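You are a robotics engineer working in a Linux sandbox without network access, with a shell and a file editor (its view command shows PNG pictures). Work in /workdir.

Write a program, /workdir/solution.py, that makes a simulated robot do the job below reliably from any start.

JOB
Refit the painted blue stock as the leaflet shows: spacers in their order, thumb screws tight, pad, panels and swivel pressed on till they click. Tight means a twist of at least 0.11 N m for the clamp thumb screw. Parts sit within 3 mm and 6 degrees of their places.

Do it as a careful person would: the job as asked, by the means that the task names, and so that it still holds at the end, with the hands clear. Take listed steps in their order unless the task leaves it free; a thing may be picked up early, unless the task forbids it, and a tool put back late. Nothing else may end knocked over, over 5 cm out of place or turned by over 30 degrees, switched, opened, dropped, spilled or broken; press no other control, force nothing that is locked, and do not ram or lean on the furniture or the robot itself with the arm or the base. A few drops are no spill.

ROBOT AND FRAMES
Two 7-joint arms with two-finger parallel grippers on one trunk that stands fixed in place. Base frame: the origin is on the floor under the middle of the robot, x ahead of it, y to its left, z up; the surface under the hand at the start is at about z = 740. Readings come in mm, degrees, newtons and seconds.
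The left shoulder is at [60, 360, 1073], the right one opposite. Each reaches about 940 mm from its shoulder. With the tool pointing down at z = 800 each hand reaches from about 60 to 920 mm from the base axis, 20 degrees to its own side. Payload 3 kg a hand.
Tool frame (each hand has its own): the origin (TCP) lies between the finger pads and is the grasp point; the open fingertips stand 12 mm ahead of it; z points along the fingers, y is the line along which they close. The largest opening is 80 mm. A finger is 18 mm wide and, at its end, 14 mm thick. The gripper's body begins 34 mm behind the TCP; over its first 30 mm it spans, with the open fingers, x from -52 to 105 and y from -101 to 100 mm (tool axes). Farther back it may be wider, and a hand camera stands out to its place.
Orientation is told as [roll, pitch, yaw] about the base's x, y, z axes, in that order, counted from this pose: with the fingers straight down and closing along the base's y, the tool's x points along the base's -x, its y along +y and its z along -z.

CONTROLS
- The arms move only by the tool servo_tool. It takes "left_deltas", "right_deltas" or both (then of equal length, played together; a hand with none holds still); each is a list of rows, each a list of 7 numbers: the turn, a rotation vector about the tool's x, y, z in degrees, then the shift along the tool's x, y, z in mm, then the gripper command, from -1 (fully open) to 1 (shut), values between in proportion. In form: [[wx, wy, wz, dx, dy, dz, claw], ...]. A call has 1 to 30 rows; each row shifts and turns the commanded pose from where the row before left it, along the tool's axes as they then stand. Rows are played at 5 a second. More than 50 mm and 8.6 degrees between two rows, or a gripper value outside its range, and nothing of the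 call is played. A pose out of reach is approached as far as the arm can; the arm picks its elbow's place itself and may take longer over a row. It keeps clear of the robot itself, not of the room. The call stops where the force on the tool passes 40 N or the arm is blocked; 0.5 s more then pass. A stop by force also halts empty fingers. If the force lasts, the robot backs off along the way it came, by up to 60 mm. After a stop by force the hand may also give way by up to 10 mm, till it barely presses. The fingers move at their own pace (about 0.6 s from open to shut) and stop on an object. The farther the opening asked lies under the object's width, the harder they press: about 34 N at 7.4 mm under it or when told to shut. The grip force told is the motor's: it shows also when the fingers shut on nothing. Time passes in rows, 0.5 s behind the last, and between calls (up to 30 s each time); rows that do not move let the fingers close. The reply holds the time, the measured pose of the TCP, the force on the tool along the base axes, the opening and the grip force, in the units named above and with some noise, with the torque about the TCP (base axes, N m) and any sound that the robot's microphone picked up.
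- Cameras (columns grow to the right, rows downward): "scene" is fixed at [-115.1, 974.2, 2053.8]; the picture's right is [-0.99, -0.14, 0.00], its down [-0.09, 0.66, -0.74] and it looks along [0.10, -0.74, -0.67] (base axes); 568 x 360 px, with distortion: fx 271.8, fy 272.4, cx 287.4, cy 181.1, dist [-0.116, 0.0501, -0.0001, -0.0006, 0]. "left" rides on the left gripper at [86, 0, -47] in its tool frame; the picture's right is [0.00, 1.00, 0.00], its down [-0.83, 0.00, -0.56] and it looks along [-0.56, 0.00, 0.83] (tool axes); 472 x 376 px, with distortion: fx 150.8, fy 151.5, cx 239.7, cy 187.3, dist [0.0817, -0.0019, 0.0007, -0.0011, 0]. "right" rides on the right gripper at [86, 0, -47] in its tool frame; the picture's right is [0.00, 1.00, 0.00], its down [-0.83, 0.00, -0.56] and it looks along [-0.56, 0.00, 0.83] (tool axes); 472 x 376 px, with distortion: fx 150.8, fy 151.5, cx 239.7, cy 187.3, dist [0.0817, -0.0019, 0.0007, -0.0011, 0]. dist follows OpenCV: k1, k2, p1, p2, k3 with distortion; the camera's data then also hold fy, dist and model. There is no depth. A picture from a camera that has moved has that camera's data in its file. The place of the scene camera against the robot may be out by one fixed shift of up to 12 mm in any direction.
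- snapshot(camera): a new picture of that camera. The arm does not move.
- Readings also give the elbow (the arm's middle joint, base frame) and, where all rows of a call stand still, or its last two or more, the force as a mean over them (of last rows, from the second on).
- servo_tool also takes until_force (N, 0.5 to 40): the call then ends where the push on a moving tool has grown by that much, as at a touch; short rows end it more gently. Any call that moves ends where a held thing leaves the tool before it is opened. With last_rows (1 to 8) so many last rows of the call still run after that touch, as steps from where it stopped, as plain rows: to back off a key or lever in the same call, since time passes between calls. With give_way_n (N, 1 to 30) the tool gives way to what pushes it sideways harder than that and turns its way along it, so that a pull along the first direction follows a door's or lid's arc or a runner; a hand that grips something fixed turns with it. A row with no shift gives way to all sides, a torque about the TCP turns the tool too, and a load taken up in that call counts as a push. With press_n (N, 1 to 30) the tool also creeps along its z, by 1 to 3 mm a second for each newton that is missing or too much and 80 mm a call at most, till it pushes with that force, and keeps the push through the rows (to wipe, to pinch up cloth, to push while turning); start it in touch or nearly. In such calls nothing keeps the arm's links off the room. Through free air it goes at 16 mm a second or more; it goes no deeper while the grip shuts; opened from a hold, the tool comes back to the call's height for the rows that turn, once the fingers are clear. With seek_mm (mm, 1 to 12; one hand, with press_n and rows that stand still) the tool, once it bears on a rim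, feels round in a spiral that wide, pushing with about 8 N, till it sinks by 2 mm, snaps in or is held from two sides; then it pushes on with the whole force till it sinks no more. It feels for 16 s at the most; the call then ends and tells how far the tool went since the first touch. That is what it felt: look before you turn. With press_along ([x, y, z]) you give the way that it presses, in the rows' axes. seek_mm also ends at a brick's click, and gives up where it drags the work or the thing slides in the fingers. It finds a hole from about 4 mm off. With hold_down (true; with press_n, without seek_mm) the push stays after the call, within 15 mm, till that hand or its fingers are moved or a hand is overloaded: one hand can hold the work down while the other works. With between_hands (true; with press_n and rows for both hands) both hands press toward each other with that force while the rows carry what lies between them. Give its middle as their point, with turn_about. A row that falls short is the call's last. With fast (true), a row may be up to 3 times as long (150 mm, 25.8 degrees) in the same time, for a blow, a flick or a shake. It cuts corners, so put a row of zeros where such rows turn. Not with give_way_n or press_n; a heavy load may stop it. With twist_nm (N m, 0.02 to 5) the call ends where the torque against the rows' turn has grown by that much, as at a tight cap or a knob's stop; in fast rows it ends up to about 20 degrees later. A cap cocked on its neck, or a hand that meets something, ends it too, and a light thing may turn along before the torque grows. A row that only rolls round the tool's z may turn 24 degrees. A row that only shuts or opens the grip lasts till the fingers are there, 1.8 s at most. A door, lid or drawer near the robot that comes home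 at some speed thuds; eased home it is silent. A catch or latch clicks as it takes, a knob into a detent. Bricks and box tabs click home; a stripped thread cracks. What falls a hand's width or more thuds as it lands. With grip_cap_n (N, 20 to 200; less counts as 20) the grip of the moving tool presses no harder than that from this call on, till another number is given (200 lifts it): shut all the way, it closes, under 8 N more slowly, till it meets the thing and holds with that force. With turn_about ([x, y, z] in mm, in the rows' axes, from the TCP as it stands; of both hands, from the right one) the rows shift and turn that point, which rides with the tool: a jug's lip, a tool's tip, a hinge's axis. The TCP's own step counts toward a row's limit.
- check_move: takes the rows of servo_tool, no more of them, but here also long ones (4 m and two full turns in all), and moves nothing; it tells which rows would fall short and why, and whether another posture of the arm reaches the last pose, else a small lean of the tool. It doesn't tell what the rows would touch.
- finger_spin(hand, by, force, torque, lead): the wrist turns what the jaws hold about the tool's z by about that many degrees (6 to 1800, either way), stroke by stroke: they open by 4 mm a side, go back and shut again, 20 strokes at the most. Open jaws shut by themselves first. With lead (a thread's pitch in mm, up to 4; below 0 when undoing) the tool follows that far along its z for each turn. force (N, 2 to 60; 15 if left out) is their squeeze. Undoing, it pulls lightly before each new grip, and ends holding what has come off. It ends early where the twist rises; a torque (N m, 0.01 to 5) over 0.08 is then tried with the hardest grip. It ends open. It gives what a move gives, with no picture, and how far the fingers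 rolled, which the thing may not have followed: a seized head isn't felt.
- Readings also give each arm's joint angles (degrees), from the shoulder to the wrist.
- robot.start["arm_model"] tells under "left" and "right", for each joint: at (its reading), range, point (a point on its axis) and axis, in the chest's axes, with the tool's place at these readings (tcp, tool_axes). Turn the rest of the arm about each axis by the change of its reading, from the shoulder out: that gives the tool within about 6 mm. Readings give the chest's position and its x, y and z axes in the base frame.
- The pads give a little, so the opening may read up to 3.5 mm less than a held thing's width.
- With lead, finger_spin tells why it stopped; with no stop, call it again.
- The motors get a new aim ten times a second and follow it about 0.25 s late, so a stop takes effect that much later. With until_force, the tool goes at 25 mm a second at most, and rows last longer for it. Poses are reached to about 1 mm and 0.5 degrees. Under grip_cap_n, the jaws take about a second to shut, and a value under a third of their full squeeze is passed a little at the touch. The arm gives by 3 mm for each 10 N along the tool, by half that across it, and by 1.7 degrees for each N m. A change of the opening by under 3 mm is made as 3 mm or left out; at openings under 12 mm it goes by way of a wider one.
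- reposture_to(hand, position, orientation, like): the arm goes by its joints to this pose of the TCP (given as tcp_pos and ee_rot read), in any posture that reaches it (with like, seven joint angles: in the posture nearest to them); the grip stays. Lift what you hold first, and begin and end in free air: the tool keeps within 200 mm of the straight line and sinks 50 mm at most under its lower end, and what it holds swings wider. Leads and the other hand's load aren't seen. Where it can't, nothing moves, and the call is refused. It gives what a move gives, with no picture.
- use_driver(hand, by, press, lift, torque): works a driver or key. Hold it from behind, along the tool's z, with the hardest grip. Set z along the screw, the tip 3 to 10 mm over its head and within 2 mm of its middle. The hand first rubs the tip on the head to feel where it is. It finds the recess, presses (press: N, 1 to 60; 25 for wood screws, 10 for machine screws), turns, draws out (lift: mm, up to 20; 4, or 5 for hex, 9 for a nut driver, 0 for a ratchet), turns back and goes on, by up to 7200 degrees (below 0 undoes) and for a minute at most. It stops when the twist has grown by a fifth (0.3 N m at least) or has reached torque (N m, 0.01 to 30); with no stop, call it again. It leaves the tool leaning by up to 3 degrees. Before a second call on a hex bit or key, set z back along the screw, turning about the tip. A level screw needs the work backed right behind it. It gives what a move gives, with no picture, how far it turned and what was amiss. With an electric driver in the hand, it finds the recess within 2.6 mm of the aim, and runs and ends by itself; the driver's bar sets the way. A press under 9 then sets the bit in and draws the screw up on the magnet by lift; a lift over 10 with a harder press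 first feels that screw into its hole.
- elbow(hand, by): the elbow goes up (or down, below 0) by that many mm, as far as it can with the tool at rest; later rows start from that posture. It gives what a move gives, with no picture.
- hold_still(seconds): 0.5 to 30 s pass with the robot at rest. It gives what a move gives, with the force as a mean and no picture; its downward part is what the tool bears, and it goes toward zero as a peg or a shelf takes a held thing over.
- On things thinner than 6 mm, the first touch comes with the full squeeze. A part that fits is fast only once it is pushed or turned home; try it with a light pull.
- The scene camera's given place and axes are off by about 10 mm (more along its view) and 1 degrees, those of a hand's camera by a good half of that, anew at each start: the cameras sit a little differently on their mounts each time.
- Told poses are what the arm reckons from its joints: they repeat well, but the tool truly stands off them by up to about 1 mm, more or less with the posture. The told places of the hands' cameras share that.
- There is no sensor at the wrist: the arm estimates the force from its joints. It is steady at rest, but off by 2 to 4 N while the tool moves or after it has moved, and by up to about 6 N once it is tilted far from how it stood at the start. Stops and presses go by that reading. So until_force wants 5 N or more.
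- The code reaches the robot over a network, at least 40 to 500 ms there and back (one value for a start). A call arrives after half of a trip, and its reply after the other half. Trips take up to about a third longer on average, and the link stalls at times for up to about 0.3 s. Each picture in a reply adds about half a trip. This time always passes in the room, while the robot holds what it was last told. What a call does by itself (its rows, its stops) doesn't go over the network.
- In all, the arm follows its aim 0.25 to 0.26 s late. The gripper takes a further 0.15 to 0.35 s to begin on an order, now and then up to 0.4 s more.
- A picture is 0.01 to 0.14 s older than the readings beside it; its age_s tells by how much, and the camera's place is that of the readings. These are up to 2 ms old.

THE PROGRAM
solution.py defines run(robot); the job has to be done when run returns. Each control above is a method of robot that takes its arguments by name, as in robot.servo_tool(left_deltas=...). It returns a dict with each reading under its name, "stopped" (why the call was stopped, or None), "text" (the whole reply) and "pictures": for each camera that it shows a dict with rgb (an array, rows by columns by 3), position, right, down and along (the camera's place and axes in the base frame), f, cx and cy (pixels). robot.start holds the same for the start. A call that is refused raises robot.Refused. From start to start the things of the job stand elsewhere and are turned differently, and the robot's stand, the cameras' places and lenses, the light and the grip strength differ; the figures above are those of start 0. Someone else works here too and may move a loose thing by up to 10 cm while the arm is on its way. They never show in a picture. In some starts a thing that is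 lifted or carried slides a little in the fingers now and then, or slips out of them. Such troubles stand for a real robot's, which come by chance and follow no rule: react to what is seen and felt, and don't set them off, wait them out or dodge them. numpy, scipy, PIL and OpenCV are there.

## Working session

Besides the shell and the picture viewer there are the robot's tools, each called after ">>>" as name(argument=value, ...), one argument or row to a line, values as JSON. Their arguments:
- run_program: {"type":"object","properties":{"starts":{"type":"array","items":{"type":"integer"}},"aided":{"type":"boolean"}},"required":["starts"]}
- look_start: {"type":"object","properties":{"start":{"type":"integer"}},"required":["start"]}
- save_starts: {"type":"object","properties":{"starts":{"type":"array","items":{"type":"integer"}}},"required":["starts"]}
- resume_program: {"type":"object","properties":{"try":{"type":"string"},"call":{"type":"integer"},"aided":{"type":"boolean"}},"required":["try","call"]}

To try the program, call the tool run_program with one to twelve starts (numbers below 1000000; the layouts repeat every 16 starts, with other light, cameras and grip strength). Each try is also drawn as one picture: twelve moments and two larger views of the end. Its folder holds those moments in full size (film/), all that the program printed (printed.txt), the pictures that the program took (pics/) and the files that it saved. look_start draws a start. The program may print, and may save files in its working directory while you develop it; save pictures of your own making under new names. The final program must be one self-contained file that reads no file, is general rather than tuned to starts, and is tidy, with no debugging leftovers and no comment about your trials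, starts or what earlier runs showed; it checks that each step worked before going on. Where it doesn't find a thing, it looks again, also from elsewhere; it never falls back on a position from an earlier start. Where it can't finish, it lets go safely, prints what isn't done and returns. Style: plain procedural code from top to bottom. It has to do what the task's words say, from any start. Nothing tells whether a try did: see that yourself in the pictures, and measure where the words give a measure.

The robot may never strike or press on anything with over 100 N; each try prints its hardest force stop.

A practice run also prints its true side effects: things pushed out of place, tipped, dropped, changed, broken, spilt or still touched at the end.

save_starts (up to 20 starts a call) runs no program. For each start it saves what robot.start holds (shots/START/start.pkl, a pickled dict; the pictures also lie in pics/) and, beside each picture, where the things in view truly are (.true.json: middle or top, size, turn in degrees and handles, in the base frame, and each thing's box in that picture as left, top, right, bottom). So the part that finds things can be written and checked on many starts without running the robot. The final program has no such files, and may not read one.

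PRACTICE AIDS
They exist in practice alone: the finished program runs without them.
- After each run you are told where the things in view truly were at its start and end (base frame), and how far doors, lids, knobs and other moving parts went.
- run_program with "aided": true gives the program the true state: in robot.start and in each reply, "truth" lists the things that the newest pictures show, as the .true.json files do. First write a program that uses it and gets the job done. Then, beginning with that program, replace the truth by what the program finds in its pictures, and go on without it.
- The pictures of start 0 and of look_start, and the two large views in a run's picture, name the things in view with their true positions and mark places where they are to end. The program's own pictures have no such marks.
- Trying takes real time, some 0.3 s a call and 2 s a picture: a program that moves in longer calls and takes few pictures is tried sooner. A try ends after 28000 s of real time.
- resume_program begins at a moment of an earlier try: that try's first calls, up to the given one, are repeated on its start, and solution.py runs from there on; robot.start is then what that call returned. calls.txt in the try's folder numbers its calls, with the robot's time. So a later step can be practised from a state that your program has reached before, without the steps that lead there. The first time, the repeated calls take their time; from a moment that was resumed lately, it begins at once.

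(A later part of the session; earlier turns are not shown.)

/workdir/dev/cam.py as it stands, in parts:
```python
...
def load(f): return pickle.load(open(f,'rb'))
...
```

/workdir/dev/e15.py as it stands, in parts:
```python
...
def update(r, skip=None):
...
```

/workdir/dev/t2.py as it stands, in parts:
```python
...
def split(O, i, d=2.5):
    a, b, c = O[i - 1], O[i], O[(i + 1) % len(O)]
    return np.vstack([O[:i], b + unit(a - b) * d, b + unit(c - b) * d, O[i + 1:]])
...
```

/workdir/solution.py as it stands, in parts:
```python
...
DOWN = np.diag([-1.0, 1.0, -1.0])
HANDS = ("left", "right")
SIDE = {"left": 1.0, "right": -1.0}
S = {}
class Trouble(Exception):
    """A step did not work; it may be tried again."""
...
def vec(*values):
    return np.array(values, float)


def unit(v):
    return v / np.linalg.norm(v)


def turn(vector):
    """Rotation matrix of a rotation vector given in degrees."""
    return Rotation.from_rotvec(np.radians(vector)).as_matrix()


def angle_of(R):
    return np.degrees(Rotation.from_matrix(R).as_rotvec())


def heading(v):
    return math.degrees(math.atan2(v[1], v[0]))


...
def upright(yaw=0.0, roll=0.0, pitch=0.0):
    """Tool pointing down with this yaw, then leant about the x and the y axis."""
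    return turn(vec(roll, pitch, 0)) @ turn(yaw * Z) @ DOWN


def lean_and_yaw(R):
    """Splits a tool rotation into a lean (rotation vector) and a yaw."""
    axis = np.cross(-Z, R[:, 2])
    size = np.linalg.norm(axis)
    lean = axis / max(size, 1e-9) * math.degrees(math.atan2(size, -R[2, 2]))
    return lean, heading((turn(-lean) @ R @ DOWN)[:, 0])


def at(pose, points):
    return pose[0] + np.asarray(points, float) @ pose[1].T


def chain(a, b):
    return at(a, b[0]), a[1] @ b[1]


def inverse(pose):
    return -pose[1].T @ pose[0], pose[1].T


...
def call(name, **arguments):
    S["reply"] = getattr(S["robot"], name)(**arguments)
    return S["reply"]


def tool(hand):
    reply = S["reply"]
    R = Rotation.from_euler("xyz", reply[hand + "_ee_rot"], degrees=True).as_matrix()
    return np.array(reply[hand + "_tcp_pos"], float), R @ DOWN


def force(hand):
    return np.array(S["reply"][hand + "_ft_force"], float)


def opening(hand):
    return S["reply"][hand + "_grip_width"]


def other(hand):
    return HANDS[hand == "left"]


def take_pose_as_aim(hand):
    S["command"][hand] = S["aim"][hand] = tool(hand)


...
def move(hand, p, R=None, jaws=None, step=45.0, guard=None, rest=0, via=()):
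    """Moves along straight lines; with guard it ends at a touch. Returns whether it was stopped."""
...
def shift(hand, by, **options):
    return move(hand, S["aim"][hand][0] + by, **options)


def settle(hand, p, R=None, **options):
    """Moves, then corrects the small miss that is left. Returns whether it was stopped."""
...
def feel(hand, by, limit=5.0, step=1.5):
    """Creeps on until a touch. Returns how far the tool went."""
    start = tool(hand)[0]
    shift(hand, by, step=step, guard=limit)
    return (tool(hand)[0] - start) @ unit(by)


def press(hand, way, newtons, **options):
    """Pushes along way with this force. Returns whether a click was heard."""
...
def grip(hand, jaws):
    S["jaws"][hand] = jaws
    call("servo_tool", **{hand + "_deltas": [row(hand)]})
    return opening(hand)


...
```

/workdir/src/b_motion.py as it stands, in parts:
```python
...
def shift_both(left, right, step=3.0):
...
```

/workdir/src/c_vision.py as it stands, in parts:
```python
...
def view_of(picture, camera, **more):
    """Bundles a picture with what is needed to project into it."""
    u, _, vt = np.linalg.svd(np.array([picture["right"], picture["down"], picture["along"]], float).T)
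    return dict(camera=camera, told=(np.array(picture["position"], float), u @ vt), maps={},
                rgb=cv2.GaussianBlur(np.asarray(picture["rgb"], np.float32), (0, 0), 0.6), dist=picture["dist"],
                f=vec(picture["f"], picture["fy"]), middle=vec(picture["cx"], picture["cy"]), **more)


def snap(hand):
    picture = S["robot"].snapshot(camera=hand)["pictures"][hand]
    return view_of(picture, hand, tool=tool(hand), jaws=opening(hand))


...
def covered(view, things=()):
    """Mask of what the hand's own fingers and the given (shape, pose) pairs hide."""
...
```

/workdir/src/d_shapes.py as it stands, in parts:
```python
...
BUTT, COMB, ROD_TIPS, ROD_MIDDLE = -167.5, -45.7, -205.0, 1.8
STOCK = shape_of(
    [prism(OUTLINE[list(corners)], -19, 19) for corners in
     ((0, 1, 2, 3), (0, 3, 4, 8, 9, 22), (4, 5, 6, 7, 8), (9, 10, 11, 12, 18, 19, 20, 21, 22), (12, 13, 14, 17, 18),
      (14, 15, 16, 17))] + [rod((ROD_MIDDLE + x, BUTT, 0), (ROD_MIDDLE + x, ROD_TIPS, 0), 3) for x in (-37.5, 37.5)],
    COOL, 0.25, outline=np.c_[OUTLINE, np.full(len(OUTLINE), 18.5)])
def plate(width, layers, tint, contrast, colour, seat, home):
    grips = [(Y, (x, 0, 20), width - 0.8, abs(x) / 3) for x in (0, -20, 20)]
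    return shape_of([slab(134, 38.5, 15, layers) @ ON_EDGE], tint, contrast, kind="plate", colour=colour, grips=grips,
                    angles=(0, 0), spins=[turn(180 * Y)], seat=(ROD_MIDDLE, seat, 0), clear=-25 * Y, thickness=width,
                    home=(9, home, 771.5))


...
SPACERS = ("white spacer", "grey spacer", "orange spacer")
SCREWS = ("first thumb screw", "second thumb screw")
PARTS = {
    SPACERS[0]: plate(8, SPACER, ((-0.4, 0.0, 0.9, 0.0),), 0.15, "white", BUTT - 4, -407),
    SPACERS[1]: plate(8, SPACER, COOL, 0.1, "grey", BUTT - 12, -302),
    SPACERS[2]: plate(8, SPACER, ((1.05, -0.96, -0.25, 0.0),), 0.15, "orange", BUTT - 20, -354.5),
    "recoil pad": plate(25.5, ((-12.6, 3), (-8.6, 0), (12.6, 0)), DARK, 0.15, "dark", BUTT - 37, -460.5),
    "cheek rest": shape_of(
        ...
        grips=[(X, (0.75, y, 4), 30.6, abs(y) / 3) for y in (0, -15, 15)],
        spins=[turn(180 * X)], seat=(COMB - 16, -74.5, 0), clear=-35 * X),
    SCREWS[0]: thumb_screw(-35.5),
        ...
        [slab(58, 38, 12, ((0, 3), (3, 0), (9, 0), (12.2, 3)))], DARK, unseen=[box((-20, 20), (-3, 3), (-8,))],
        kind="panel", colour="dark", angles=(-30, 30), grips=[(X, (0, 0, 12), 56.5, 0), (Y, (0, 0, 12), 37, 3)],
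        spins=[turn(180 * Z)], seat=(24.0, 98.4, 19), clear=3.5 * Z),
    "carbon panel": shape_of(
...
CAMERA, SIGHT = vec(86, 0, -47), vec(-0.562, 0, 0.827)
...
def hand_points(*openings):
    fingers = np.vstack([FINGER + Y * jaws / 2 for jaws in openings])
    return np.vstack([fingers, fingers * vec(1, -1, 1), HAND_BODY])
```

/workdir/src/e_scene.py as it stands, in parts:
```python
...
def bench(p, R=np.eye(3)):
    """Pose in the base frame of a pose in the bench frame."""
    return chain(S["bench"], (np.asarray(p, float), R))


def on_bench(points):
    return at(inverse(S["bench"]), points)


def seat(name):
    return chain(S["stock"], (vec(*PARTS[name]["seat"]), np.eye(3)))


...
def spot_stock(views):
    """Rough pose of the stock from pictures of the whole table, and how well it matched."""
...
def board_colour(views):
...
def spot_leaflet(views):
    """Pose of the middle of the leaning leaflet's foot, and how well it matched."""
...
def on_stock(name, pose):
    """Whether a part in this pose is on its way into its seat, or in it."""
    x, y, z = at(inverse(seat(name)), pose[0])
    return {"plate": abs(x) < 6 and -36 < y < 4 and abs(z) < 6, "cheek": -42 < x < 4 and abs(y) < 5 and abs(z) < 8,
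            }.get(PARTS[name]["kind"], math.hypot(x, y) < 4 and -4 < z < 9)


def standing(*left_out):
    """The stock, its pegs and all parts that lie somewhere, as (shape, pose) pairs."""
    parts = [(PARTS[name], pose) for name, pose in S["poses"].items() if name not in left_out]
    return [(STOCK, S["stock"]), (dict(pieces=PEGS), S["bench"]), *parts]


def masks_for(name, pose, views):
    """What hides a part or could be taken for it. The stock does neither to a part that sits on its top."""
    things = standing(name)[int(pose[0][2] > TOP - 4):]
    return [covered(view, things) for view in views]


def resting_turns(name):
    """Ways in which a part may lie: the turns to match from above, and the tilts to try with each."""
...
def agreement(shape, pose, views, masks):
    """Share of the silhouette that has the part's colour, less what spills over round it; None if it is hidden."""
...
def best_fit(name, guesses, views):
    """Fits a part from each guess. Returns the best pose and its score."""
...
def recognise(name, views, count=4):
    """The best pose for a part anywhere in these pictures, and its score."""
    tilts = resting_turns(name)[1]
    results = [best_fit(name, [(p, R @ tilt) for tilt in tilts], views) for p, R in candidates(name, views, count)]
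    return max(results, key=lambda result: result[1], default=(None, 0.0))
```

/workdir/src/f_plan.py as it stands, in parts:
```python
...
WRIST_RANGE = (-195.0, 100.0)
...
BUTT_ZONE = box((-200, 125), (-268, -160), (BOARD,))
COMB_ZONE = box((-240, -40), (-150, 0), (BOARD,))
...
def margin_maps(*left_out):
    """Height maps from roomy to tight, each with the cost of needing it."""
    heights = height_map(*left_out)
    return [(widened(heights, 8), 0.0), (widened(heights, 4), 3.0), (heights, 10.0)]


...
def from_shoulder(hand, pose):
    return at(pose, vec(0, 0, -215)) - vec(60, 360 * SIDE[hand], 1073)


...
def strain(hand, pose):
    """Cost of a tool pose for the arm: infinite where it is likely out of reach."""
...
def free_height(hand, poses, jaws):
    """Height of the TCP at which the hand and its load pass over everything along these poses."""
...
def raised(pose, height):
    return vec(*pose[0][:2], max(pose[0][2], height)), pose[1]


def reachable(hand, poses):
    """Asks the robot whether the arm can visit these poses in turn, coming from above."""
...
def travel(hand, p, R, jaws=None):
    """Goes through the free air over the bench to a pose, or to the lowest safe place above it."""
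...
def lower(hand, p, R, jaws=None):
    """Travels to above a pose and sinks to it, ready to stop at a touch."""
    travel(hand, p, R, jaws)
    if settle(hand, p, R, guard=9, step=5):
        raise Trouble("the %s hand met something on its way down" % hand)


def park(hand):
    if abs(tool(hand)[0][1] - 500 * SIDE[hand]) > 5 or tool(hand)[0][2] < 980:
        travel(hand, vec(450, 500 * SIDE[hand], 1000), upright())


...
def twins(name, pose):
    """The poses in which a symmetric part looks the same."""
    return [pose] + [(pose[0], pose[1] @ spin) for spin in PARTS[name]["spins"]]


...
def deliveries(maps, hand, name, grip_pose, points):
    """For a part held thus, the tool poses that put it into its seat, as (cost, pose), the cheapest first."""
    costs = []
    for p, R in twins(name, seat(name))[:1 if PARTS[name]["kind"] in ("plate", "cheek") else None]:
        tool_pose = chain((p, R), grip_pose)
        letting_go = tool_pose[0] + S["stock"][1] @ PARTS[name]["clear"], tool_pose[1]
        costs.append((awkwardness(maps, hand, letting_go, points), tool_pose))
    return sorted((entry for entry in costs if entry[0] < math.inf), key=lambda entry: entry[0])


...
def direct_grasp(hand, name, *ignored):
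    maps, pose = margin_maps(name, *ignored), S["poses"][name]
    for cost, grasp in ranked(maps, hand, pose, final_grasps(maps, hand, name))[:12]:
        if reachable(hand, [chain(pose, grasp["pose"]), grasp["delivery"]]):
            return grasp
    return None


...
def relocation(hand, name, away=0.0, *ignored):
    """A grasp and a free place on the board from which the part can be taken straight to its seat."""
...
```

```bash
cd /workdir; python3 - <<'E'
s=open('src/d_shapes.py').read()
s=s.replace('angles=(0, 0), spins=[turn(180 * Y)], seat=','angles=(0, 0), spins=[], seat=').replace('spins=[turn(180 * X)], seat=(COMB','spins=[], seat=(COMB')
s=s.replace('kind="panel", colour="dark", angles=(-30, 30),','kind="panel", colour="dark", thickness=12, angles=(-30, 30),').replace('''kind="panel", colour="dark",
        angles=(-23, 23)''','''kind="panel", colour="dark",
        thickness=9, angles=(-23, 23)''')
open('src/d_shapes.py','w').write(s)
s=open('src/f_plan.py').read()
s=s.replace('''twins(name, seat(name))[:1 if PARTS[name]["kind"] in ("plate", "cheek") else None]:''','twins(name, seat(name)):')
open('src/f_plan.py','w').write(s)
E
cat > src/g_look.py <<'E'


# ---------------------------------------------------------------- looking

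STOCK_SIGHTS = ((0, 0, 0, 210), (60, 0, 0, 210), (0, 0, -25, 200), (0, -25, 0, 170), (-60, 0, 15, 190),
                (-120, 0, 0, 210), (-180, 0, -45, 210))
STATIONS = {"left": ((-130, 80, 15), (20, 130, 0), (20, 330, 0), (-130, 310, 15)),
            "right": ((-130, -140, 15), (20, -300, 0), (-130, -400, 15))}
CLOSE_PLACES = ((-15, 55, 125), (-70, 0, 125), (-15, -55, 125))
BIG_FIRST = ("cheek rest", "recoil pad", *SPACERS, "carbon panel", "rubber panel", *SCREWS, "swivel")


def camera_pose(hand, place, R):
    """Tool pose with the camera at this place, or as much higher as is safe."""
    pose = (place - R @ CAMERA, R)
    return raised(pose, free_height(hand, [pose], 80))


def look(hand, pose):
    """A list with the picture from this tool pose; it is empty where the arm does not reach."""
    if strain(hand, pose) == math.inf or not reachable(hand, [pose]):
        return []
    travel(hand, *pose, 80)
    shift(hand, 0.0, rest=1)
    return [snap(hand)]


def close_views(hand, centre):
    """Pictures of a point from three sides, with the hand turned the way that lets it come nearest."""
    def cost(poses):
        return sum(min(strain(hand, pose), 60) + (pose[0][2] - centre[2]) / 4 for pose in poses)

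    choices = [[camera_pose(hand, centre + turn(yaw * Z) @ place, upright(yaw, 0, pitch)) for place in CLOSE_PLACES]
               for yaw, pitch in ((0, 0), (0, -12), (50, 0), (-50, 0), (95, 0), (-95, 0))]
    poses = min(choices, key=cost)
    nearest_first = sorted((poses, poses[::-1]), key=lambda order: np.linalg.norm(order[0][0] - tool(hand)[0]))[0]
    views = [view for pose in nearest_first for view in look(hand, pose)]
    if len(views) < 2:
        raise Trouble("the %s hand cannot get a close look" % hand)
    return views


def place_bench(stock):
    S["stock"] = stock
    S["bench"] = stock[0] * vec(1, 1, 0), turn(heading(stock[1][:, 0]) * Z)
    S["leaflet"] = bench(vec(125, -50, 0))


def find_stock():
    start = S["robot"].start["pictures"]
    views = [view_of(start[hand], hand, tool=tool(hand), jaws=opening(hand)) for hand in HANDS if hand in start]
    for hand, y in (("left", 150), ("right", -150), ("left", 350), ("right", -350), (None, None)):
        pose, score = spot_stock(views)
        if score > 0.5:
            return place_bench(pose)
        if hand:
            move(other(hand), vec(450, -500 * SIDE[hand], 1100), upright())
            move(hand, vec(520, y, 1100), upright(), rest=1)
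            views = [snap(hand)]
    raise Trouble("the stock is nowhere to be seen")


def calibrate(hand):
    """Finds how the hand's camera sits on its mount, and the stock with it, from all round the stock."""
    park(other(hand))
    for attempt in range(3):
        target = at(S["stock"], vec(0, -52 + (40 - 15 * attempt) * SIDE[hand], 19))
        turns = [(upright(SIDE[hand] * yaw, SIDE[hand] * roll, pitch), far) for yaw, roll, pitch, far in STOCK_SIGHTS]
        views = [view for R, far in turns for view in look(hand, camera_pose(hand, target - far * R @ SIGHT, R))]
        S["mount"][hand], S["white"][hand] = np.zeros(6), board_colour(views)
        rough = spot_stock(views[:1])[0] or S["stock"]
        pose, support = fit(STOCK, rough, views, [covered(view) for view in views], vec(5, 5, 2, 0.5, 0.5, 2),
                            (10, 8, 6, 4, 2.5, 1.5, 1.5, 1.5), mount_play=5)
        if support > 0.6:
            return place_bench(pose)
    raise Trouble("the %s camera could not be checked against the stock" % hand)


def loose():
    return [name for name in BIG_FIRST if name in S["poses"] and name not in S["done"]]


def forget_missing(views, names):
    """Forgets the places of parts that these pictures show to be gone. Returns whether there were any."""
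    gone = []
    for name in names:
        pose = S["poses"][name]
        near = [view for view in views if np.linalg.norm(eye(view)[0] - pose[0]) < 1.5 * (eye(view)[0] - pose[0])[2]]
        share = agreement(PARTS[name], pose, near, masks_for(name, pose, near)) if near else None
        if share is not None and share < 0.08:
            gone.append(name)
    for name in gone:
        del S["poses"][name]
    return bool(gone)


def survey():
    """Looks over the whole bench for the leaflet and for the parts that are not where they were."""
    views = []
    for hand in sorted(HANDS, key=lambda hand: abs(tool(hand)[0][1])):
        park(other(hand))
        for x, y, pitch in STATIONS[hand]:
            views += look(hand, camera_pose(hand, bench(vec(x, y, 985))[0], upright(0, 0, pitch)))
    leaflet, score = spot_leaflet(views)
    if score > 0.3:
        S["leaflet"] = leaflet
    forget_missing(views, [name for name in loose() if name != "swivel"])
    for name in BIG_FIRST:
        if name not in S["poses"]:
            pose, score = recognise(name, views)
            if score > GOOD / 2:
                S["poses"][name] = pose


def refit_stock(views):
    """Updates the stock's pose; the parts on it ride along."""
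    masks = [covered(view, standing()[1:]) for view in views]
    pose, support = fit(STOCK, S["stock"], views, masks, vec(3, 3, 1, 0.3, 0.3, 2), (7, 5, 3, 2, 1.5, 1.5))
    if support < 0.5:
        raise Trouble("the stock is not where it was")
    for name, part in S["poses"].items():
        if on_stock(name, part):
            S["poses"][name] = chain(pose, chain(inverse(S["stock"]), part))
    S["stock"] = pose


def look_at_seat(hand, name):
    views = close_views(hand, at(S["stock"], vec(0, np.clip(PARTS[name]["seat"][1], -150, 60), 25)))
    refit_stock(views)
    if forget_missing(views, [name for name in loose() if PARTS[name]["kind"] not in ("swivel", "plate")]):
        raise Trouble("a part has been moved")
    return views


def measure(name, views):
    """Refines a part's pose from close pictures. Returns whether it was there."""
    known = S["poses"][name]
    guesses = [known]
    if not on_stock(name, known) and PARTS[name]["kind"] in ("screw", "panel", "cheek"):
        level = turn((heading(known[1][:, 0]) if PARTS[name]["kind"] != "screw" else 0) * Z)
        guesses += [(known[0], level @ tilt) for tilt in resting_turns(name)[1]]
    pose, score = best_fit(name, guesses, views)
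    if score < GOOD:
        del S["poses"][name]
        return False
    if PARTS[name]["kind"] == "screw" and abs(pose[1][2, 2]) < 0.9:
        across = unit(np.cross(Z, pose[1][:, 2]))
        pose = pose[0], np.c_[np.cross(across, pose[1][:, 2]), across, pose[1][:, 2]]
    S["poses"][name] = pose
    return True


def locate(hand, name):
    views = close_views(hand, S["poses"][name][0])
    if not measure(name, views):
        raise Trouble("the %s is not where it was" % name)


def look_in_hand(hand):
    """Refines the pose of the held part between the fingers, where it may have slid."""
    name, held, width = S["held"][hand][:3]
    if abs(opening(hand) - width) > 3:
        raise Trouble("the %s has slipped" % name)
    view = snap(hand)
    view.update(told=chain(inverse(view["tool"]), view["told"]), tool=(np.zeros(3), np.eye(3)))
    roll = 5 if PARTS[name]["kind"] == "panel" else 0.7
    fits = [fit(PARTS[name], (held[0] + slide * Z, held[1]), [view], [covered(view)], vec(0.6, 0.5, 2.5, roll, 2.5, 1),
                (4, 2.5, 1.5, 1.5)) for slide in (0, 3.5, 7)]
    pose, support = max(fits, key=lambda result: result[1] - 0.01 * np.linalg.norm(result[0][0] - held[0]))
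    if support > 0.35:
        S["held"][hand][1] = pose
E
cat > src/h_handle.py <<'E'


# ---------------------------------------------------------------- handling parts

def hand_for(name):
    """The hand that reaches both the part and its seat the more easily."""
    if PARTS[name]["kind"] == "plate":
        return "right"
    places = [(S["poses"][name][0] + 20 * Z, DOWN), (seat(name)[0] + 20 * Z, DOWN)]
    return min(HANDS, key=lambda hand: max(np.linalg.norm(from_shoulder(hand, place)) for place in places)
               - 60 * (hand == ("right" if name == "cheek rest" else "left")))


def pick(hand, name, grasp):
    p, R = chain(S["poses"][name], grasp["pose"])
    travel(hand, p, R, grasp["jaws"])
    if name != "swivel" and forget_missing([snap(hand)], [name]):
        raise Trouble("the %s has been moved" % name)
    if settle(hand, p, R, guard=9, step=5):
        raise Trouble("the fingers met something beside the %s" % name)
    width = grip(hand, 0)
    if abs(width - grasp["width"]) > 3.5:
        grip(hand, grasp["jaws"])
        raise Trouble("the %s was not gripped well" % name)
    S["held"][hand] = [name, inverse(grasp["pose"]), width, S["poses"].pop(name)]
    if shift(hand, 12 * Z, step=4):
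        raise Trouble("the %s did not come up" % name)


def holding_pose(hand, pose):
    """Where the tool has to be for the held part to be in this pose."""
    return chain(pose, inverse(S["held"][hand][1]))


def let_go(hand, spread=12.0):
    name, held, width = S["held"].pop(hand)[:3]
    S["poses"][name] = chain(tool(hand), held)
    S["jaws"][hand] = width + spread
    shift(hand, 0.0, rest=4)
    shift(hand, 25 * Z, step=8)


def touch_down(hand, pose):
    """Brings the held part down until it bears on what it is to lie on in this pose."""
    travel(hand, *holding_pose(hand, pose))
    look_in_hand(hand)
    p, R = holding_pose(hand, pose)
    if settle(hand, p + 5 * Z, R, guard=9, step=5):
        raise Trouble("something is in the way of the %s" % S["held"][hand][0])
    feel(hand, -12 * Z)


def set_aside(name, away=0.0):
    """Lays a part where it is out of the way and from where it can go straight to its seat."""
    hand = hand_for(name)
    park(other(hand))
    locate(hand, name)
    plan = relocation(hand, name, away)
    if plan is None:
        raise Trouble("there is no way to move the %s" % name)
    carry(hand, name, *plan)


def carry(hand, name, grasp, place):
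    pick(hand, name, grasp)
    touch_down(hand, place)
    let_go(hand)


def clear_zone(zone, name):
    low, high = zone.min(0)[:2], zone.max(0)[:2]
    for stray in loose()[::-1]:
        pose = S["poses"][stray]
        points = on_bench(at(pose, PARTS[stray]["hull"]))[:, :2]
        if stray != name and not on_stock(stray, pose) and ((points > low) & (points < high)).all(1).any():
            set_aside(stray)


def fetch(hand, name):
    """Takes up a part in a grip that suits its seat; where there is none, it is first laid down otherwise."""
    for _ in range(4):
        locate(hand, name)
        grasp = direct_grasp(hand, name)
        if grasp:
            return pick(hand, name, grasp)
        plan = relocation(hand, name)
        if plan:
            carry(hand, name, *plan)
            continue
        near = sorted(loose(), key=lambda stray: np.linalg.norm(S["poses"][stray][0] - S["poses"][name][0]))[1:4]
        blocking = [stray for stray in near if "home" not in PARTS[stray]
                    and (direct_grasp(hand, name, stray) or relocation(hand, name, 0.0, stray))]
        if not blocking:
            break
        set_aside(blocking[0], 120.0)
        park(other(hand))
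    raise Trouble("the %s cannot be gripped for its seat" % name)


def withdraw():
    """After a mishap: lays back what is still held and takes the hands up."""
    for hand in HANDS:
        take_pose_as_aim(hand)
        if hand in S["held"] and abs(opening(hand) - S["held"][hand][2]) > 3:
            del S["held"][hand]
        if hand in S["held"]:
            try:
                touch_down(hand, S["held"][hand][3])
            except Trouble:
                feel(hand, -70 * Z, step=3)
            let_go(hand)
        shift(hand, max(0.0, 865 - tool(hand)[0][2]) * Z, step=10)
E
cat > src/i_seat.py <<'E'


# ---------------------------------------------------------------- seating parts

RISE = 13.6
FINGER_EDGE = vec(-9, 0, 12.5)
HOPS = sorted((1.5 * vec(a + b / 2, b * 0.866) for a in range(-3, 4) for b in range(-3, 4)), key=np.linalg.norm)[:19]


def on_the_stock(x, y, z):
    return chain(S["stock"], (vec(x, y, z), np.eye(3)))


def hop(hand, mouth, way, depth):
    """Tries the held part at offsets round the tool pose at its holes' mouths, until it slips in."""
    first = S["stock"][1] @ (Y if abs(way @ S["stock"][1][:, 0]) > 0.7 else X)
    for a, b in HOPS:
        start = mouth[0] + a * first + b * np.cross(way, first) - 3.5 * way
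        if settle(hand, start, mouth[1], guard=9, step=5):
            break
        feel(hand, (3.5 + depth) * way)
        if abs(opening(hand) - S["held"][hand][2]) > 3:
            break
        if (tool(hand)[0] - mouth[0]) @ way > 3.2:
            return
        move(hand, start, step=3)
    raise Trouble("the %s did not find its holes" % S["held"][hand][0])


def level(hand, pose):
    """Stands the held part on the board under this pose, which sets it level and shows its height in the fingers."""
    stand = pose[0] - RISE * Z, pose[1]
    touch_down(hand, stand)
    press(hand, -Z, 12)
    now = chain(tool(hand), S["held"][hand][1])
    levelled = turn(heading(now[1][:, 0]) * Z)
    p = tool(hand)[0] + levelled @ now[1].T @ (now[0] - tool(hand)[0])
    S["held"][hand][1] = chain(inverse(tool(hand)), (vec(p[0], p[1], stand[0][2]), levelled))
    move(hand, tool(hand)[0], step=2)


def slide_in(hand, mouth, way, depth):
    """Slides the held part level onto its rods or into its holes, as far as the fingers allow, and lets go."""
    level(hand, (mouth[0] - 6 * way, mouth[1]))
    hop(hand, holding_pose(hand, mouth), way, 8)
    feel(hand, depth * way, 7, 2.5)
    shift(hand, -1.5 * way)
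    let_go(hand, 5.0)


def bring_spacer(hand, name):
    fetch(hand, name)
    slide_in(hand, on_the_stock(ROD_MIDDLE, ROD_TIPS - 4, 0), S["stock"][1][:, 1], 22)


def bring_cheek_rest(hand, name):
    fetch(hand, name)
    slide_in(hand, on_the_stock(COMB - 63.3, PARTS[name]["seat"][1], 0), S["stock"][1][:, 0], 35)


def bring_pad(hand, name):
    """The rods stand out less than a finger is thick, so both hands carry the pad onto them by its ends."""
    mouth = on_the_stock(ROD_MIDDLE, ROD_TIPS - 13, 0)
    way = mouth[1][:, 1]
    for _ in range(3):
        offset = chain(inverse((mouth[0] - 8 * way - RISE * Z, mouth[1])), S["poses"][name])
        if np.linalg.norm(offset[0]) < 4 and np.linalg.norm(angle_of(offset[1])) < 3:
            return pinch_on(name, mouth)
        fetch(hand, name)
        level(hand, (mouth[0] - 8 * way, mouth[1]))
        let_go(hand, 8.0)
        locate(hand, name)
    raise Trouble("the pad does not stand before the rods")


def pinch_on(name, mouth):
    across, way, _ = mouth[1].T
    pad = vec(*S["poses"][name][0][:2], mouth[0][2] - RISE), mouth[1]
    turns = {"left": mouth[1] @ upright(0, 0, -12), "right": mouth[1] @ turn(25 * X) @ upright(0, 0, 4)}
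    ends = {"left": at(pad, vec(-67.5, -2, -2)) - turns["left"] @ FINGER_EDGE,
            "right": at(pad, vec(67.5, -2, 0)) - turns["right"] @ vec(9, 0, 7)}
    for hand in HANDS[::-1]:
        lower(hand, ends[hand] - 4 * SIDE[hand] * across, turns[hand], 0)
    for _ in range(5):
        misses = [ends[hand] - tool(hand)[0] for hand in HANDS]
        shift_both(*(2.8 * SIDE[hand] * across + 1.2 * (miss - across * (miss @ across))
                     for hand, miss in zip(HANDS, misses)), 1.0)
    pinched = {hand: tool(hand)[0] for hand in HANDS}
    centre = pad[0] + across * ((pinched["right"] - ends["right"]) @ across - 0.3)

    def carry_to(p):
        for attempt in range(4):
            misses = np.array([pinched[hand] + p - centre - tool(hand)[0] for hand in HANDS])
            misses += np.outer((misses @ across).mean() - misses @ across, across)
            if attempt and np.abs(misses).max() < 0.45:
                break
            shift_both(*misses)

    def advance():
        resting = (force("left") + force("right")) @ way
        for _ in range(8):
            shift_both(2.5 * way, 2.5 * way, 1.0)
            if (force("left") + force("right")) @ way < resting - 10:
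                break
        return np.mean([tool(hand)[0] - pinched[hand] for hand in HANDS], axis=0) + centre

    for a, b in HOPS[:7]:
        carry_to(mouth[0] - 4 * way + a * across + b * Z)
        reached = advance()
        entered = (reached - mouth[0]) @ way > 6
        if entered:
            break
        shift_both(-6 * way, -6 * way)
    else:
        reached = pad[0]
        carry_to(reached)
    shift_both(-16 * across - 2 * way, 16 * across - 2 * way, 2.0)
    S["poses"][name] = reached, mouth[1]
    for hand in HANDS:
        take_pose_as_aim(hand)
        shift(hand, 70 * Z - 10 * SIDE[hand] * across, step=15)
    if not entered:
        raise Trouble("the pad did not find the rods")


def drop_in(hand, name):
    """Puts a screw, a panel or the swivel into its holes in the top of the stock."""
    fetch(hand, name)
    maps, depth = margin_maps(name), 14.0 if PARTS[name]["kind"] == "screw" else 8.0
    for _ in range(2):
        grip_pose, points = inverse(S["held"][hand][1]), hand_points(opening(hand), opening(hand) + 12)
        ways = [pose for _, pose in deliveries(maps, hand, name, grip_pose, points) if reachable(hand, [pose])][:1]
        if not ways:
            raise Trouble("the %s sits too askew in the fingers" % name)
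        goal = chain(ways[0], S["held"][hand][1])
        travel(hand, *ways[0])
        shift(hand, 0.0, rest=1)
        look_in_hand(hand)
        if np.linalg.norm(angle_of(holding_pose(hand, goal)[1] @ ways[0][1].T)) < 4:
            break
    p, R = holding_pose(hand, goal)
    hop(hand, (p + depth * Z, R), -Z, 10)
    if name == "swivel":
        click_home(hand, name, -Z, (12, 18, 24, 30))
        move(hand, tool(hand)[0], step=2)
    let_go(hand)


def click_home(hand, name, way, forces):
    for newtons in forces:
        if S["clicks"]:
            break
        press(hand, way, newtons)
    if S["clicks"]:
        S["fast"].add(name)


def easy_turn(hand, p):
    """An upright tool rotation at this place that leaves the wrist in the middle of its range."""
    return upright(heading(from_shoulder(hand, (p, DOWN))) + SIDE[hand] * np.mean(WRIST_RANGE))


def reach_behind(hand, point, way):
    """Sets the edge of the shut fingers a little behind a point that is to be pushed along way."""
    R = turn(10 * np.cross(way, Z)) @ upright(heading(way))
    lower(hand, point - 8 * way - R @ FINGER_EDGE, R, 0)


def back_out(hand, way):
    move(hand, tool(hand)[0] - 10 * way, step=4)
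    shift(hand, 50 * Z, step=15)


def push_plate(hand, name):
    way = S["stock"][1][:, 1]
    gap = (seat(name)[0] - S["poses"][name][0]) @ way
    if name == "recoil pad":
        top = at(S["stock"], vec(-6, 17.5, 31.5))
        lower("left", top + 5 * Z, upright(), 0)
        feel("left", -10 * Z)
        press("left", -Z, 25, hold_down=True)
    reach_behind(hand, seat(name)[0] - (gap + PARTS[name]["thickness"] / 2 + 3) * way, way)
    feel(hand, (gap + 20) * way, 8, 2.5)
    if name == "recoil pad":
        click_home(hand, name, way, (16, 24, 30))
    back_out(hand, way)
    if name == "recoil pad":
        take_pose_as_aim("left")
        shift("left", 50 * Z, step=15)
        park("left")


def push_cheek_rest(hand, name):
    way = S["stock"][1][:, 0]
    gap = (seat(name)[0] - S["poses"][name][0]) @ way
    reach_behind(hand, seat(name)[0] - (gap + 17) * way - Z, way)
    feel(hand, (gap + 20) * way, 9, 2.5)
    back_out(hand, way)


def press_on_top(hand, name):
    top = at(seat(name), vec(0, 0, PARTS[name]["points"][:, 2].max() + 12.5))
    lower(hand, top + 11 * Z, easy_turn(hand, top), 0)
    feel(hand, -16 * Z, 6)
    click_home(hand, name, -Z, (14, 22, 30))
    move(hand, top + 20 * Z, step=5)


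def tighten(hand, name):
    p = seat(name)[0] + 8.5 * Z
    R = easy_turn(hand, p)
    lower(hand, p, R, 42)
    for _ in range(7):
        stopped = call("finger_spin", hand=hand, by=720, lead=1.0, force=15, torque=0.2)["stopped"]
        take_pose_as_aim(hand)
        if stopped:
            break
        settle(hand, p, R)
    if stopped and "torque" in stopped:
        S["fast"].add(name)
    shift(hand, 30 * Z, step=10)
E
cat > src/j_run.py <<'E'


# ---------------------------------------------------------------- the job

ORDER = (*SPACERS, "recoil pad", "cheek rest", *SCREWS, "rubber panel", "carbon panel", "swivel")


def bring(hand, name):
    kind = PARTS[name]["kind"]
    if name == "recoil pad":
        bring_pad(hand, name)
    else:
        {"plate": bring_spacer, "cheek": bring_cheek_rest}.get(kind, drop_in)(hand, name)


def drive_home(hand, name):
    kind = PARTS[name]["kind"]
    if name not in S["fast"]:
        {"plate": push_plate, "cheek": push_cheek_rest, "screw": tighten}.get(kind, press_on_top)(hand, name)


def is_home(hand, name):
    """Looks whether a part sits in its seat; those that click or tighten must have done so."""
    views = look_at_seat(hand, name)
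    S["poses"][name] = seat(name)
    if not measure(name, views):
        raise Trouble("the %s is not in its seat" % name)
    miss = np.linalg.norm(S["poses"][name][0] - seat(name)[0])
    return miss < 2.5 and (name in S["fast"] or name in (*SPACERS, "cheek rest"))


def refit(name):
    """Tries to bring one part home. Returns whether it is."""
    S["clicks"] = 0
    if name not in S["poses"]:
        survey()
    if name not in S["poses"]:
        raise Trouble("the %s is nowhere to be seen" % name)
    if not on_stock(name, S["poses"][name]):
        if PARTS[name]["kind"] in ("plate", "cheek"):
            clear_zone(COMB_ZONE if name == "cheek rest" else BUTT_ZONE, name)
        hand = hand_for(name)
        park(other(hand))
        look_at_seat(hand, name)
        bring(hand, name)
    else:
        hand = hand_for(name)
        park(other(hand))
        look_at_seat(hand, name)
    drive_home(hand, name)
    return is_home(hand, name)


def prepare():
    find_stock()
    for hand in HANDS[::-1]:
        calibrate(hand)
    for name, shape in PARTS.items():
        if "home" in shape:
            S["poses"][name] = bench(vec(*shape["home"]), turn(90 * Z * (name == "swivel")))
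    survey()


def run(robot):
    S.update(robot=robot, reply=robot.start, clicks=0, command={}, aim={}, jaws={}, held={}, poses={}, done=set(), fast=set(),
             mount={hand: np.zeros(6) for hand in HANDS}, white={hand: vec(136, 125, 110) for hand in HANDS})
    for hand in HANDS:
        S["jaws"][hand] = 80
        take_pose_as_aim(hand)
    prepare()
    for name in ORDER:
        for _ in range(6):
            try:
                if refit(name):
                    S["done"].add(name)
                    break
            except Trouble as trouble:
                print("trying again:", trouble)
                withdraw()
                survey()
        else:
            break
    for hand in HANDS:
        park(hand)
    left = [name for name in ORDER if name not in S["done"]]
    print("not done: " + ", ".join(left) if left else "done")
E
cat > dev/trace.py <<'E'


import pickle, time, traceback
np.set_printoptions(suppress=True, precision=1, linewidth=220)
DBG = dict(n=0, truth=[], t0=time.time(), calls=0)
LOG = open('log.txt', 'a')
def log(*a):
    print('%4d %5.0f' % (DBG['calls'], S['reply']['time_s']), *a, file=LOG); LOG.flush()
KEY = {'white spacer': 'white butt', 'grey spacer': 'grey butt', 'orange spacer': 'orange butt', 'recoil pad': 'recoil', 'cheek rest': 'cheek', SCREWS[0]: 'screw', SCREWS[1]: 'screw', 'carbon panel': 'carbon', 'rubber panel': 'rubber', 'swivel': 'swivel'}
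def true_of(key, near):
    T = [t for t in DBG['truth'] if key in t['name']]
    return min(T, key=lambda t: np.linalg.norm(t['centre'] - near)) if T else None
def versus(name, pose):
    P = PARTS[name]['points']; c = at(pose, (P.min(0) + P.max(0)) / 2); t = true_of(KEY[name], c)
    s = 'at %s yaw %.1f tilt %.1f' % (on_bench(pose[0]), heading(pose[1][:, 0]), np.degrees(np.arccos(np.clip(pose[1][2, 2], -1, 1))))
    return s + (' | err %s true yaw %s tilt %s' % (c - t['centre'], t['yaw'], t['tilt']) if t else '')
class Counting:
    def __init__(s, r): s.r = r; s.start = r.start; s.Refused = r.Refused
    def __getattr__(s, n):
        def f(**k):
            DBG['calls'] += 1; r = getattr(s.r, n)(**k)
            if r.get('truth') is not None and n == 'snapshot':
                t = r['truth']; DBG['truth'] = t['things'] if isinstance(t, dict) else t
            if n not in ('snapshot', 'check_move'):
                for l in r['text'].split('\n'):
                    if l.startswith(('heard', 'fingers rolled')): log('     ', l)
                if r['stopped'] and 'changed by' not in r['stopped']: log('      STOP', r['stopped'][:150])
            elif n == 'check_move' and not r['text'].startswith('every'): log('      unreachable', r['text'][r['text'].find('fall short') + 10:][:110].replace('\n', ' '))
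            return r
        return f
def wrapf(fn, after=None, before=None):
    orig = globals()[fn]
    def f(*a, **k):
        if before: before(*a, **k)
        r = orig(*a, **k)
        if after: after(r, *a, **k)
        return r
    globals()[fn] = f
def state(): return {k: v for k, v in S.items() if k != 'robot'}
def snap_after(v, hand):
    DBG['n'] += 1; v['id'] = DBG['n']
def bf(r, name, guesses, views):
    near = np.linalg.norm(eye(views[0])[0] - r[0][0]) < 200 and len(views) <= 3
    log('   fit' if near else '   far', name, 'score %.2f' % r[1], versus(name, r[0]), 'pics', [v.get('id') for v in views][:1])
    if near: pickle.dump(dict(name=name, guesses=guesses, views=[slim(v) for v in views], S=state(), result=r, truth=DBG['truth']), open('fit%03d.pkl' % views[0]['id'], 'wb'))
def slim(v): return dict(v, maps={}, rgb=np.round(v['rgb']).astype(np.uint8))
def stock_after(r, *a):
    t = true_of('butt stock', S['stock'][0])
    log('   stock', on_bench(S['stock'][0]), 'yaw %.1f' % heading(S['stock'][1][:, 0]), ('err %s yaw %s' % (S['stock'][0] - t['centre'], t['yaw'] + 90)) if t else '')
def inhand_before(hand): DBG['h0'] = S['held'][hand][1]
def inhand_after(r, hand):
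    name, held = S['held'][hand][:2]
    log('   inhand', name, 'shift', held[0] - DBG['h0'][0], 'turn', angle_of(held[1] @ DBG['h0'][1].T), 'w', opening(hand), versus(name, chain(tool(hand), held)), 'pic', DBG['n'])
    pickle.dump(dict(name=name, views=[slim(DBG['view'])], before=DBG['h0'], S=state(), result=held, truth=DBG['truth']), open('hand%03d.pkl' % DBG['n'], 'wb'))
def gdesc(g, pose): 
    R = chain(pose, g['pose'])[1]
    return 'cost %.1f lean %s yaw %.0f at %s cant %s' % (g['cost'], lean_and_yaw(R)[0][:2], lean_and_yaw(R)[1], g['pose'][0], g['cant'])
wrapf('snap', lambda v, h: (snap_after(v, h), DBG.update(view=v)))
wrapf('best_fit', bf)
wrapf('refit_stock', stock_after)
wrapf('calibrate', lambda r, h: (log('calibrated', h, S['mount'][h], S['white'][h]), stock_after(r)))
wrapf('look_in_hand', inhand_after, inhand_before)
wrapf('spot_leaflet', lambda r, v: (log('   leaflet', on_bench(r[0][0]), '%.1f score %.2f' % (heading(r[0][1][:, 0]), r[1])), pickle.dump(dict(views=[slim(x) for x in v], S=state()), open('survey%03d.pkl' % DBG['n'], 'wb'))))
wrapf('pick', lambda r, h, n, g: log('   picked w', opening(h)), lambda h, n, g: log('  pick', h, n, gdesc(g, S['poses'][n])))
wrapf('carry', None, lambda h, n, g, p: log('  carry', n, 'to', on_bench(p[0]), 'yaw %.0f' % heading(p[1][:, 1])))
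wrapf('feel', lambda r, h, by, *a, **k: log('     feel', h, by, 'went %.1f' % r, 'at', on_bench(tool(h)[0]), 'F', force(h), 'stop' if S['reply']['stopped'] else ''))
wrapf('press', lambda r, h, w, n, **k: log('     press', h, n, 'at', on_bench(tool(h)[0]), 'F', force(h)))
wrapf('shift_both', lambda r, l, rr, *a: log('     both', l, rr, 'L', on_bench(tool('left')[0]), force('left'), 'R', on_bench(tool('right')[0]), force('right')))
wrapf('forget_missing', lambda r, v, n: r and log('   MISSING', [x for x in n if x not in S['poses']]))
def checkpoint(name):
    log('PART', name, 'real %.0f' % (time.time() - DBG['t0']))
    pickle.dump(state(), open('state%04d.pkl' % DBG['calls'], 'wb'))
wrapf('refit', lambda r, n: log('  home' if r else '  NOT HOME', n), checkpoint)
wrapf('withdraw', None, lambda: log('TROUBLE', traceback.format_exc().strip().split('\n')[-1], [f.name for f in traceback.extract_tb(__import__('sys').exc_info()[2])][1:]))
wrapf('survey', None, lambda: log('  survey'))
_run = run
RESUME = None
def run(robot):
    global prepare, ORDER
    if RESUME:
        st = pickle.load(open(RESUME, 'rb'))
        def prepare():
            S.update(st)
        ORDER = [n for n in ORDER if n not in st['done']]
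        if 'left_tcp_pos' not in robot.start: robot.start.update(st['reply'])
    _run(Counting(robot))
    log('END real %.0f' % (time.time() - DBG['t0']))
E
cat > mkall.sh <<'E'
#!/bin/sh
cd /workdir; cat src/[a-j]_*.py "$@" > solution.py; python3 -m pyflakes solution.py 2>/dev/null | head; python3 -c "import ast;ast.parse(open('solution.py').read())"
E
chmod +x mkall.sh; ./mkall.sh dev/trace.py; wc solution.py; head -5 runs/030_start5/calls.txt
```

```text
 1634  9319 72718 solution.py
1 1.2 s servo_tool
2 2.8 s servo_tool
3 2.9 s snapshot
4 4.3 s servo_tool
5 5.4 s servo_tool
```

>>> run_program(
  starts=[5],
  aided=true,
)

```text
start 5: the program ran to its end; ended at 479 s after 475 calls; force stops 0; side effects: none; picture: runs/035_start5/film.png
truly, at the start (base frame, mm): white butt spacer middle [685.0, -264.0, 771.0], turned 0.0 degrees; grey butt spacer middle [685.0, -159.0, 771.0], turned 0.0 degrees; orange butt spacer middle [685.0, -212.0, 771.0], turned 0.0 degrees; blue cheek rest middle [523.0, -3.0, 771.0], turned 88.0 degrees; black recoil pad middle [685.0, -318.0, 771.0], turned 0.0 degrees; clamp thumb screw middle [492.0, 499.0, 766.0], turned -131.0 degrees; clamp thumb screw middle [573.0, 384.0, 762.0], turned -104.0 degrees; carbon side panel middle [697.0, 355.0, 760.0], turned 167.0 degrees; rubber grip panel middle [795.0, 322.0, 750.0], turned -1.0 degrees; push button swivel middle [519.0, 345.0, 784.0], turned 0.0 degrees; blue butt stock middle [676.0, 143.0, 785.0], turned -90.0 degrees; beige work board middle [630.0, 70.0, 764.0], turned -90.0 degrees; brass rod guide middle [765.0, 595.0, 767.0], turned -90.0 degrees; wooden rod handle middle [910.0, 545.0, 811.0], turned -90.0 degrees
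truly, at the end (base frame, mm): white butt spacer middle [677.0, -27.0, 784.0], turned 0.0 degrees; grey butt spacer middle [682.0, -158.0, 771.0], turned 0.0 degrees; orange butt spacer middle [685.0, -212.0, 771.0], turned 0.0 degrees; blue cheek rest middle [557.0, 62.0, 771.0], turned 0.0 degrees; black recoil pad middle [685.0, -318.0, 771.0], turned 0.0 degrees; clamp thumb screw middle [492.0, 499.0, 766.0], turned -131.0 degrees; clamp thumb screw middle [573.0, 384.0, 762.0], turned -104.0 degrees; carbon side panel middle [697.0, 355.0, 760.0], turned 167.0 degrees; rubber grip panel middle [795.0, 322.0, 750.0], turned -1.0 degrees; push button swivel middle [519.0, 345.0, 784.0], turned 0.0 degrees; brass rod guide middle [765.0, 595.0, 767.0], turned -90.0 degrees; patch tin middle [765.0, 690.0, 767.0], turned -90.0 degrees
trying again: the right arm was stopped on its way
trying again: the right hand cannot get a close look
trying again: the right hand cannot get a close look
trying again: the right hand cannot get a close look
trying again: the right hand cannot get a close look
trying again: the right hand cannot get a close look
not done: grey spacer, orange spacer, recoil pad, cheek rest, first thumb screw, second thumb screw, rubber panel, carbon panel, swivel
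```

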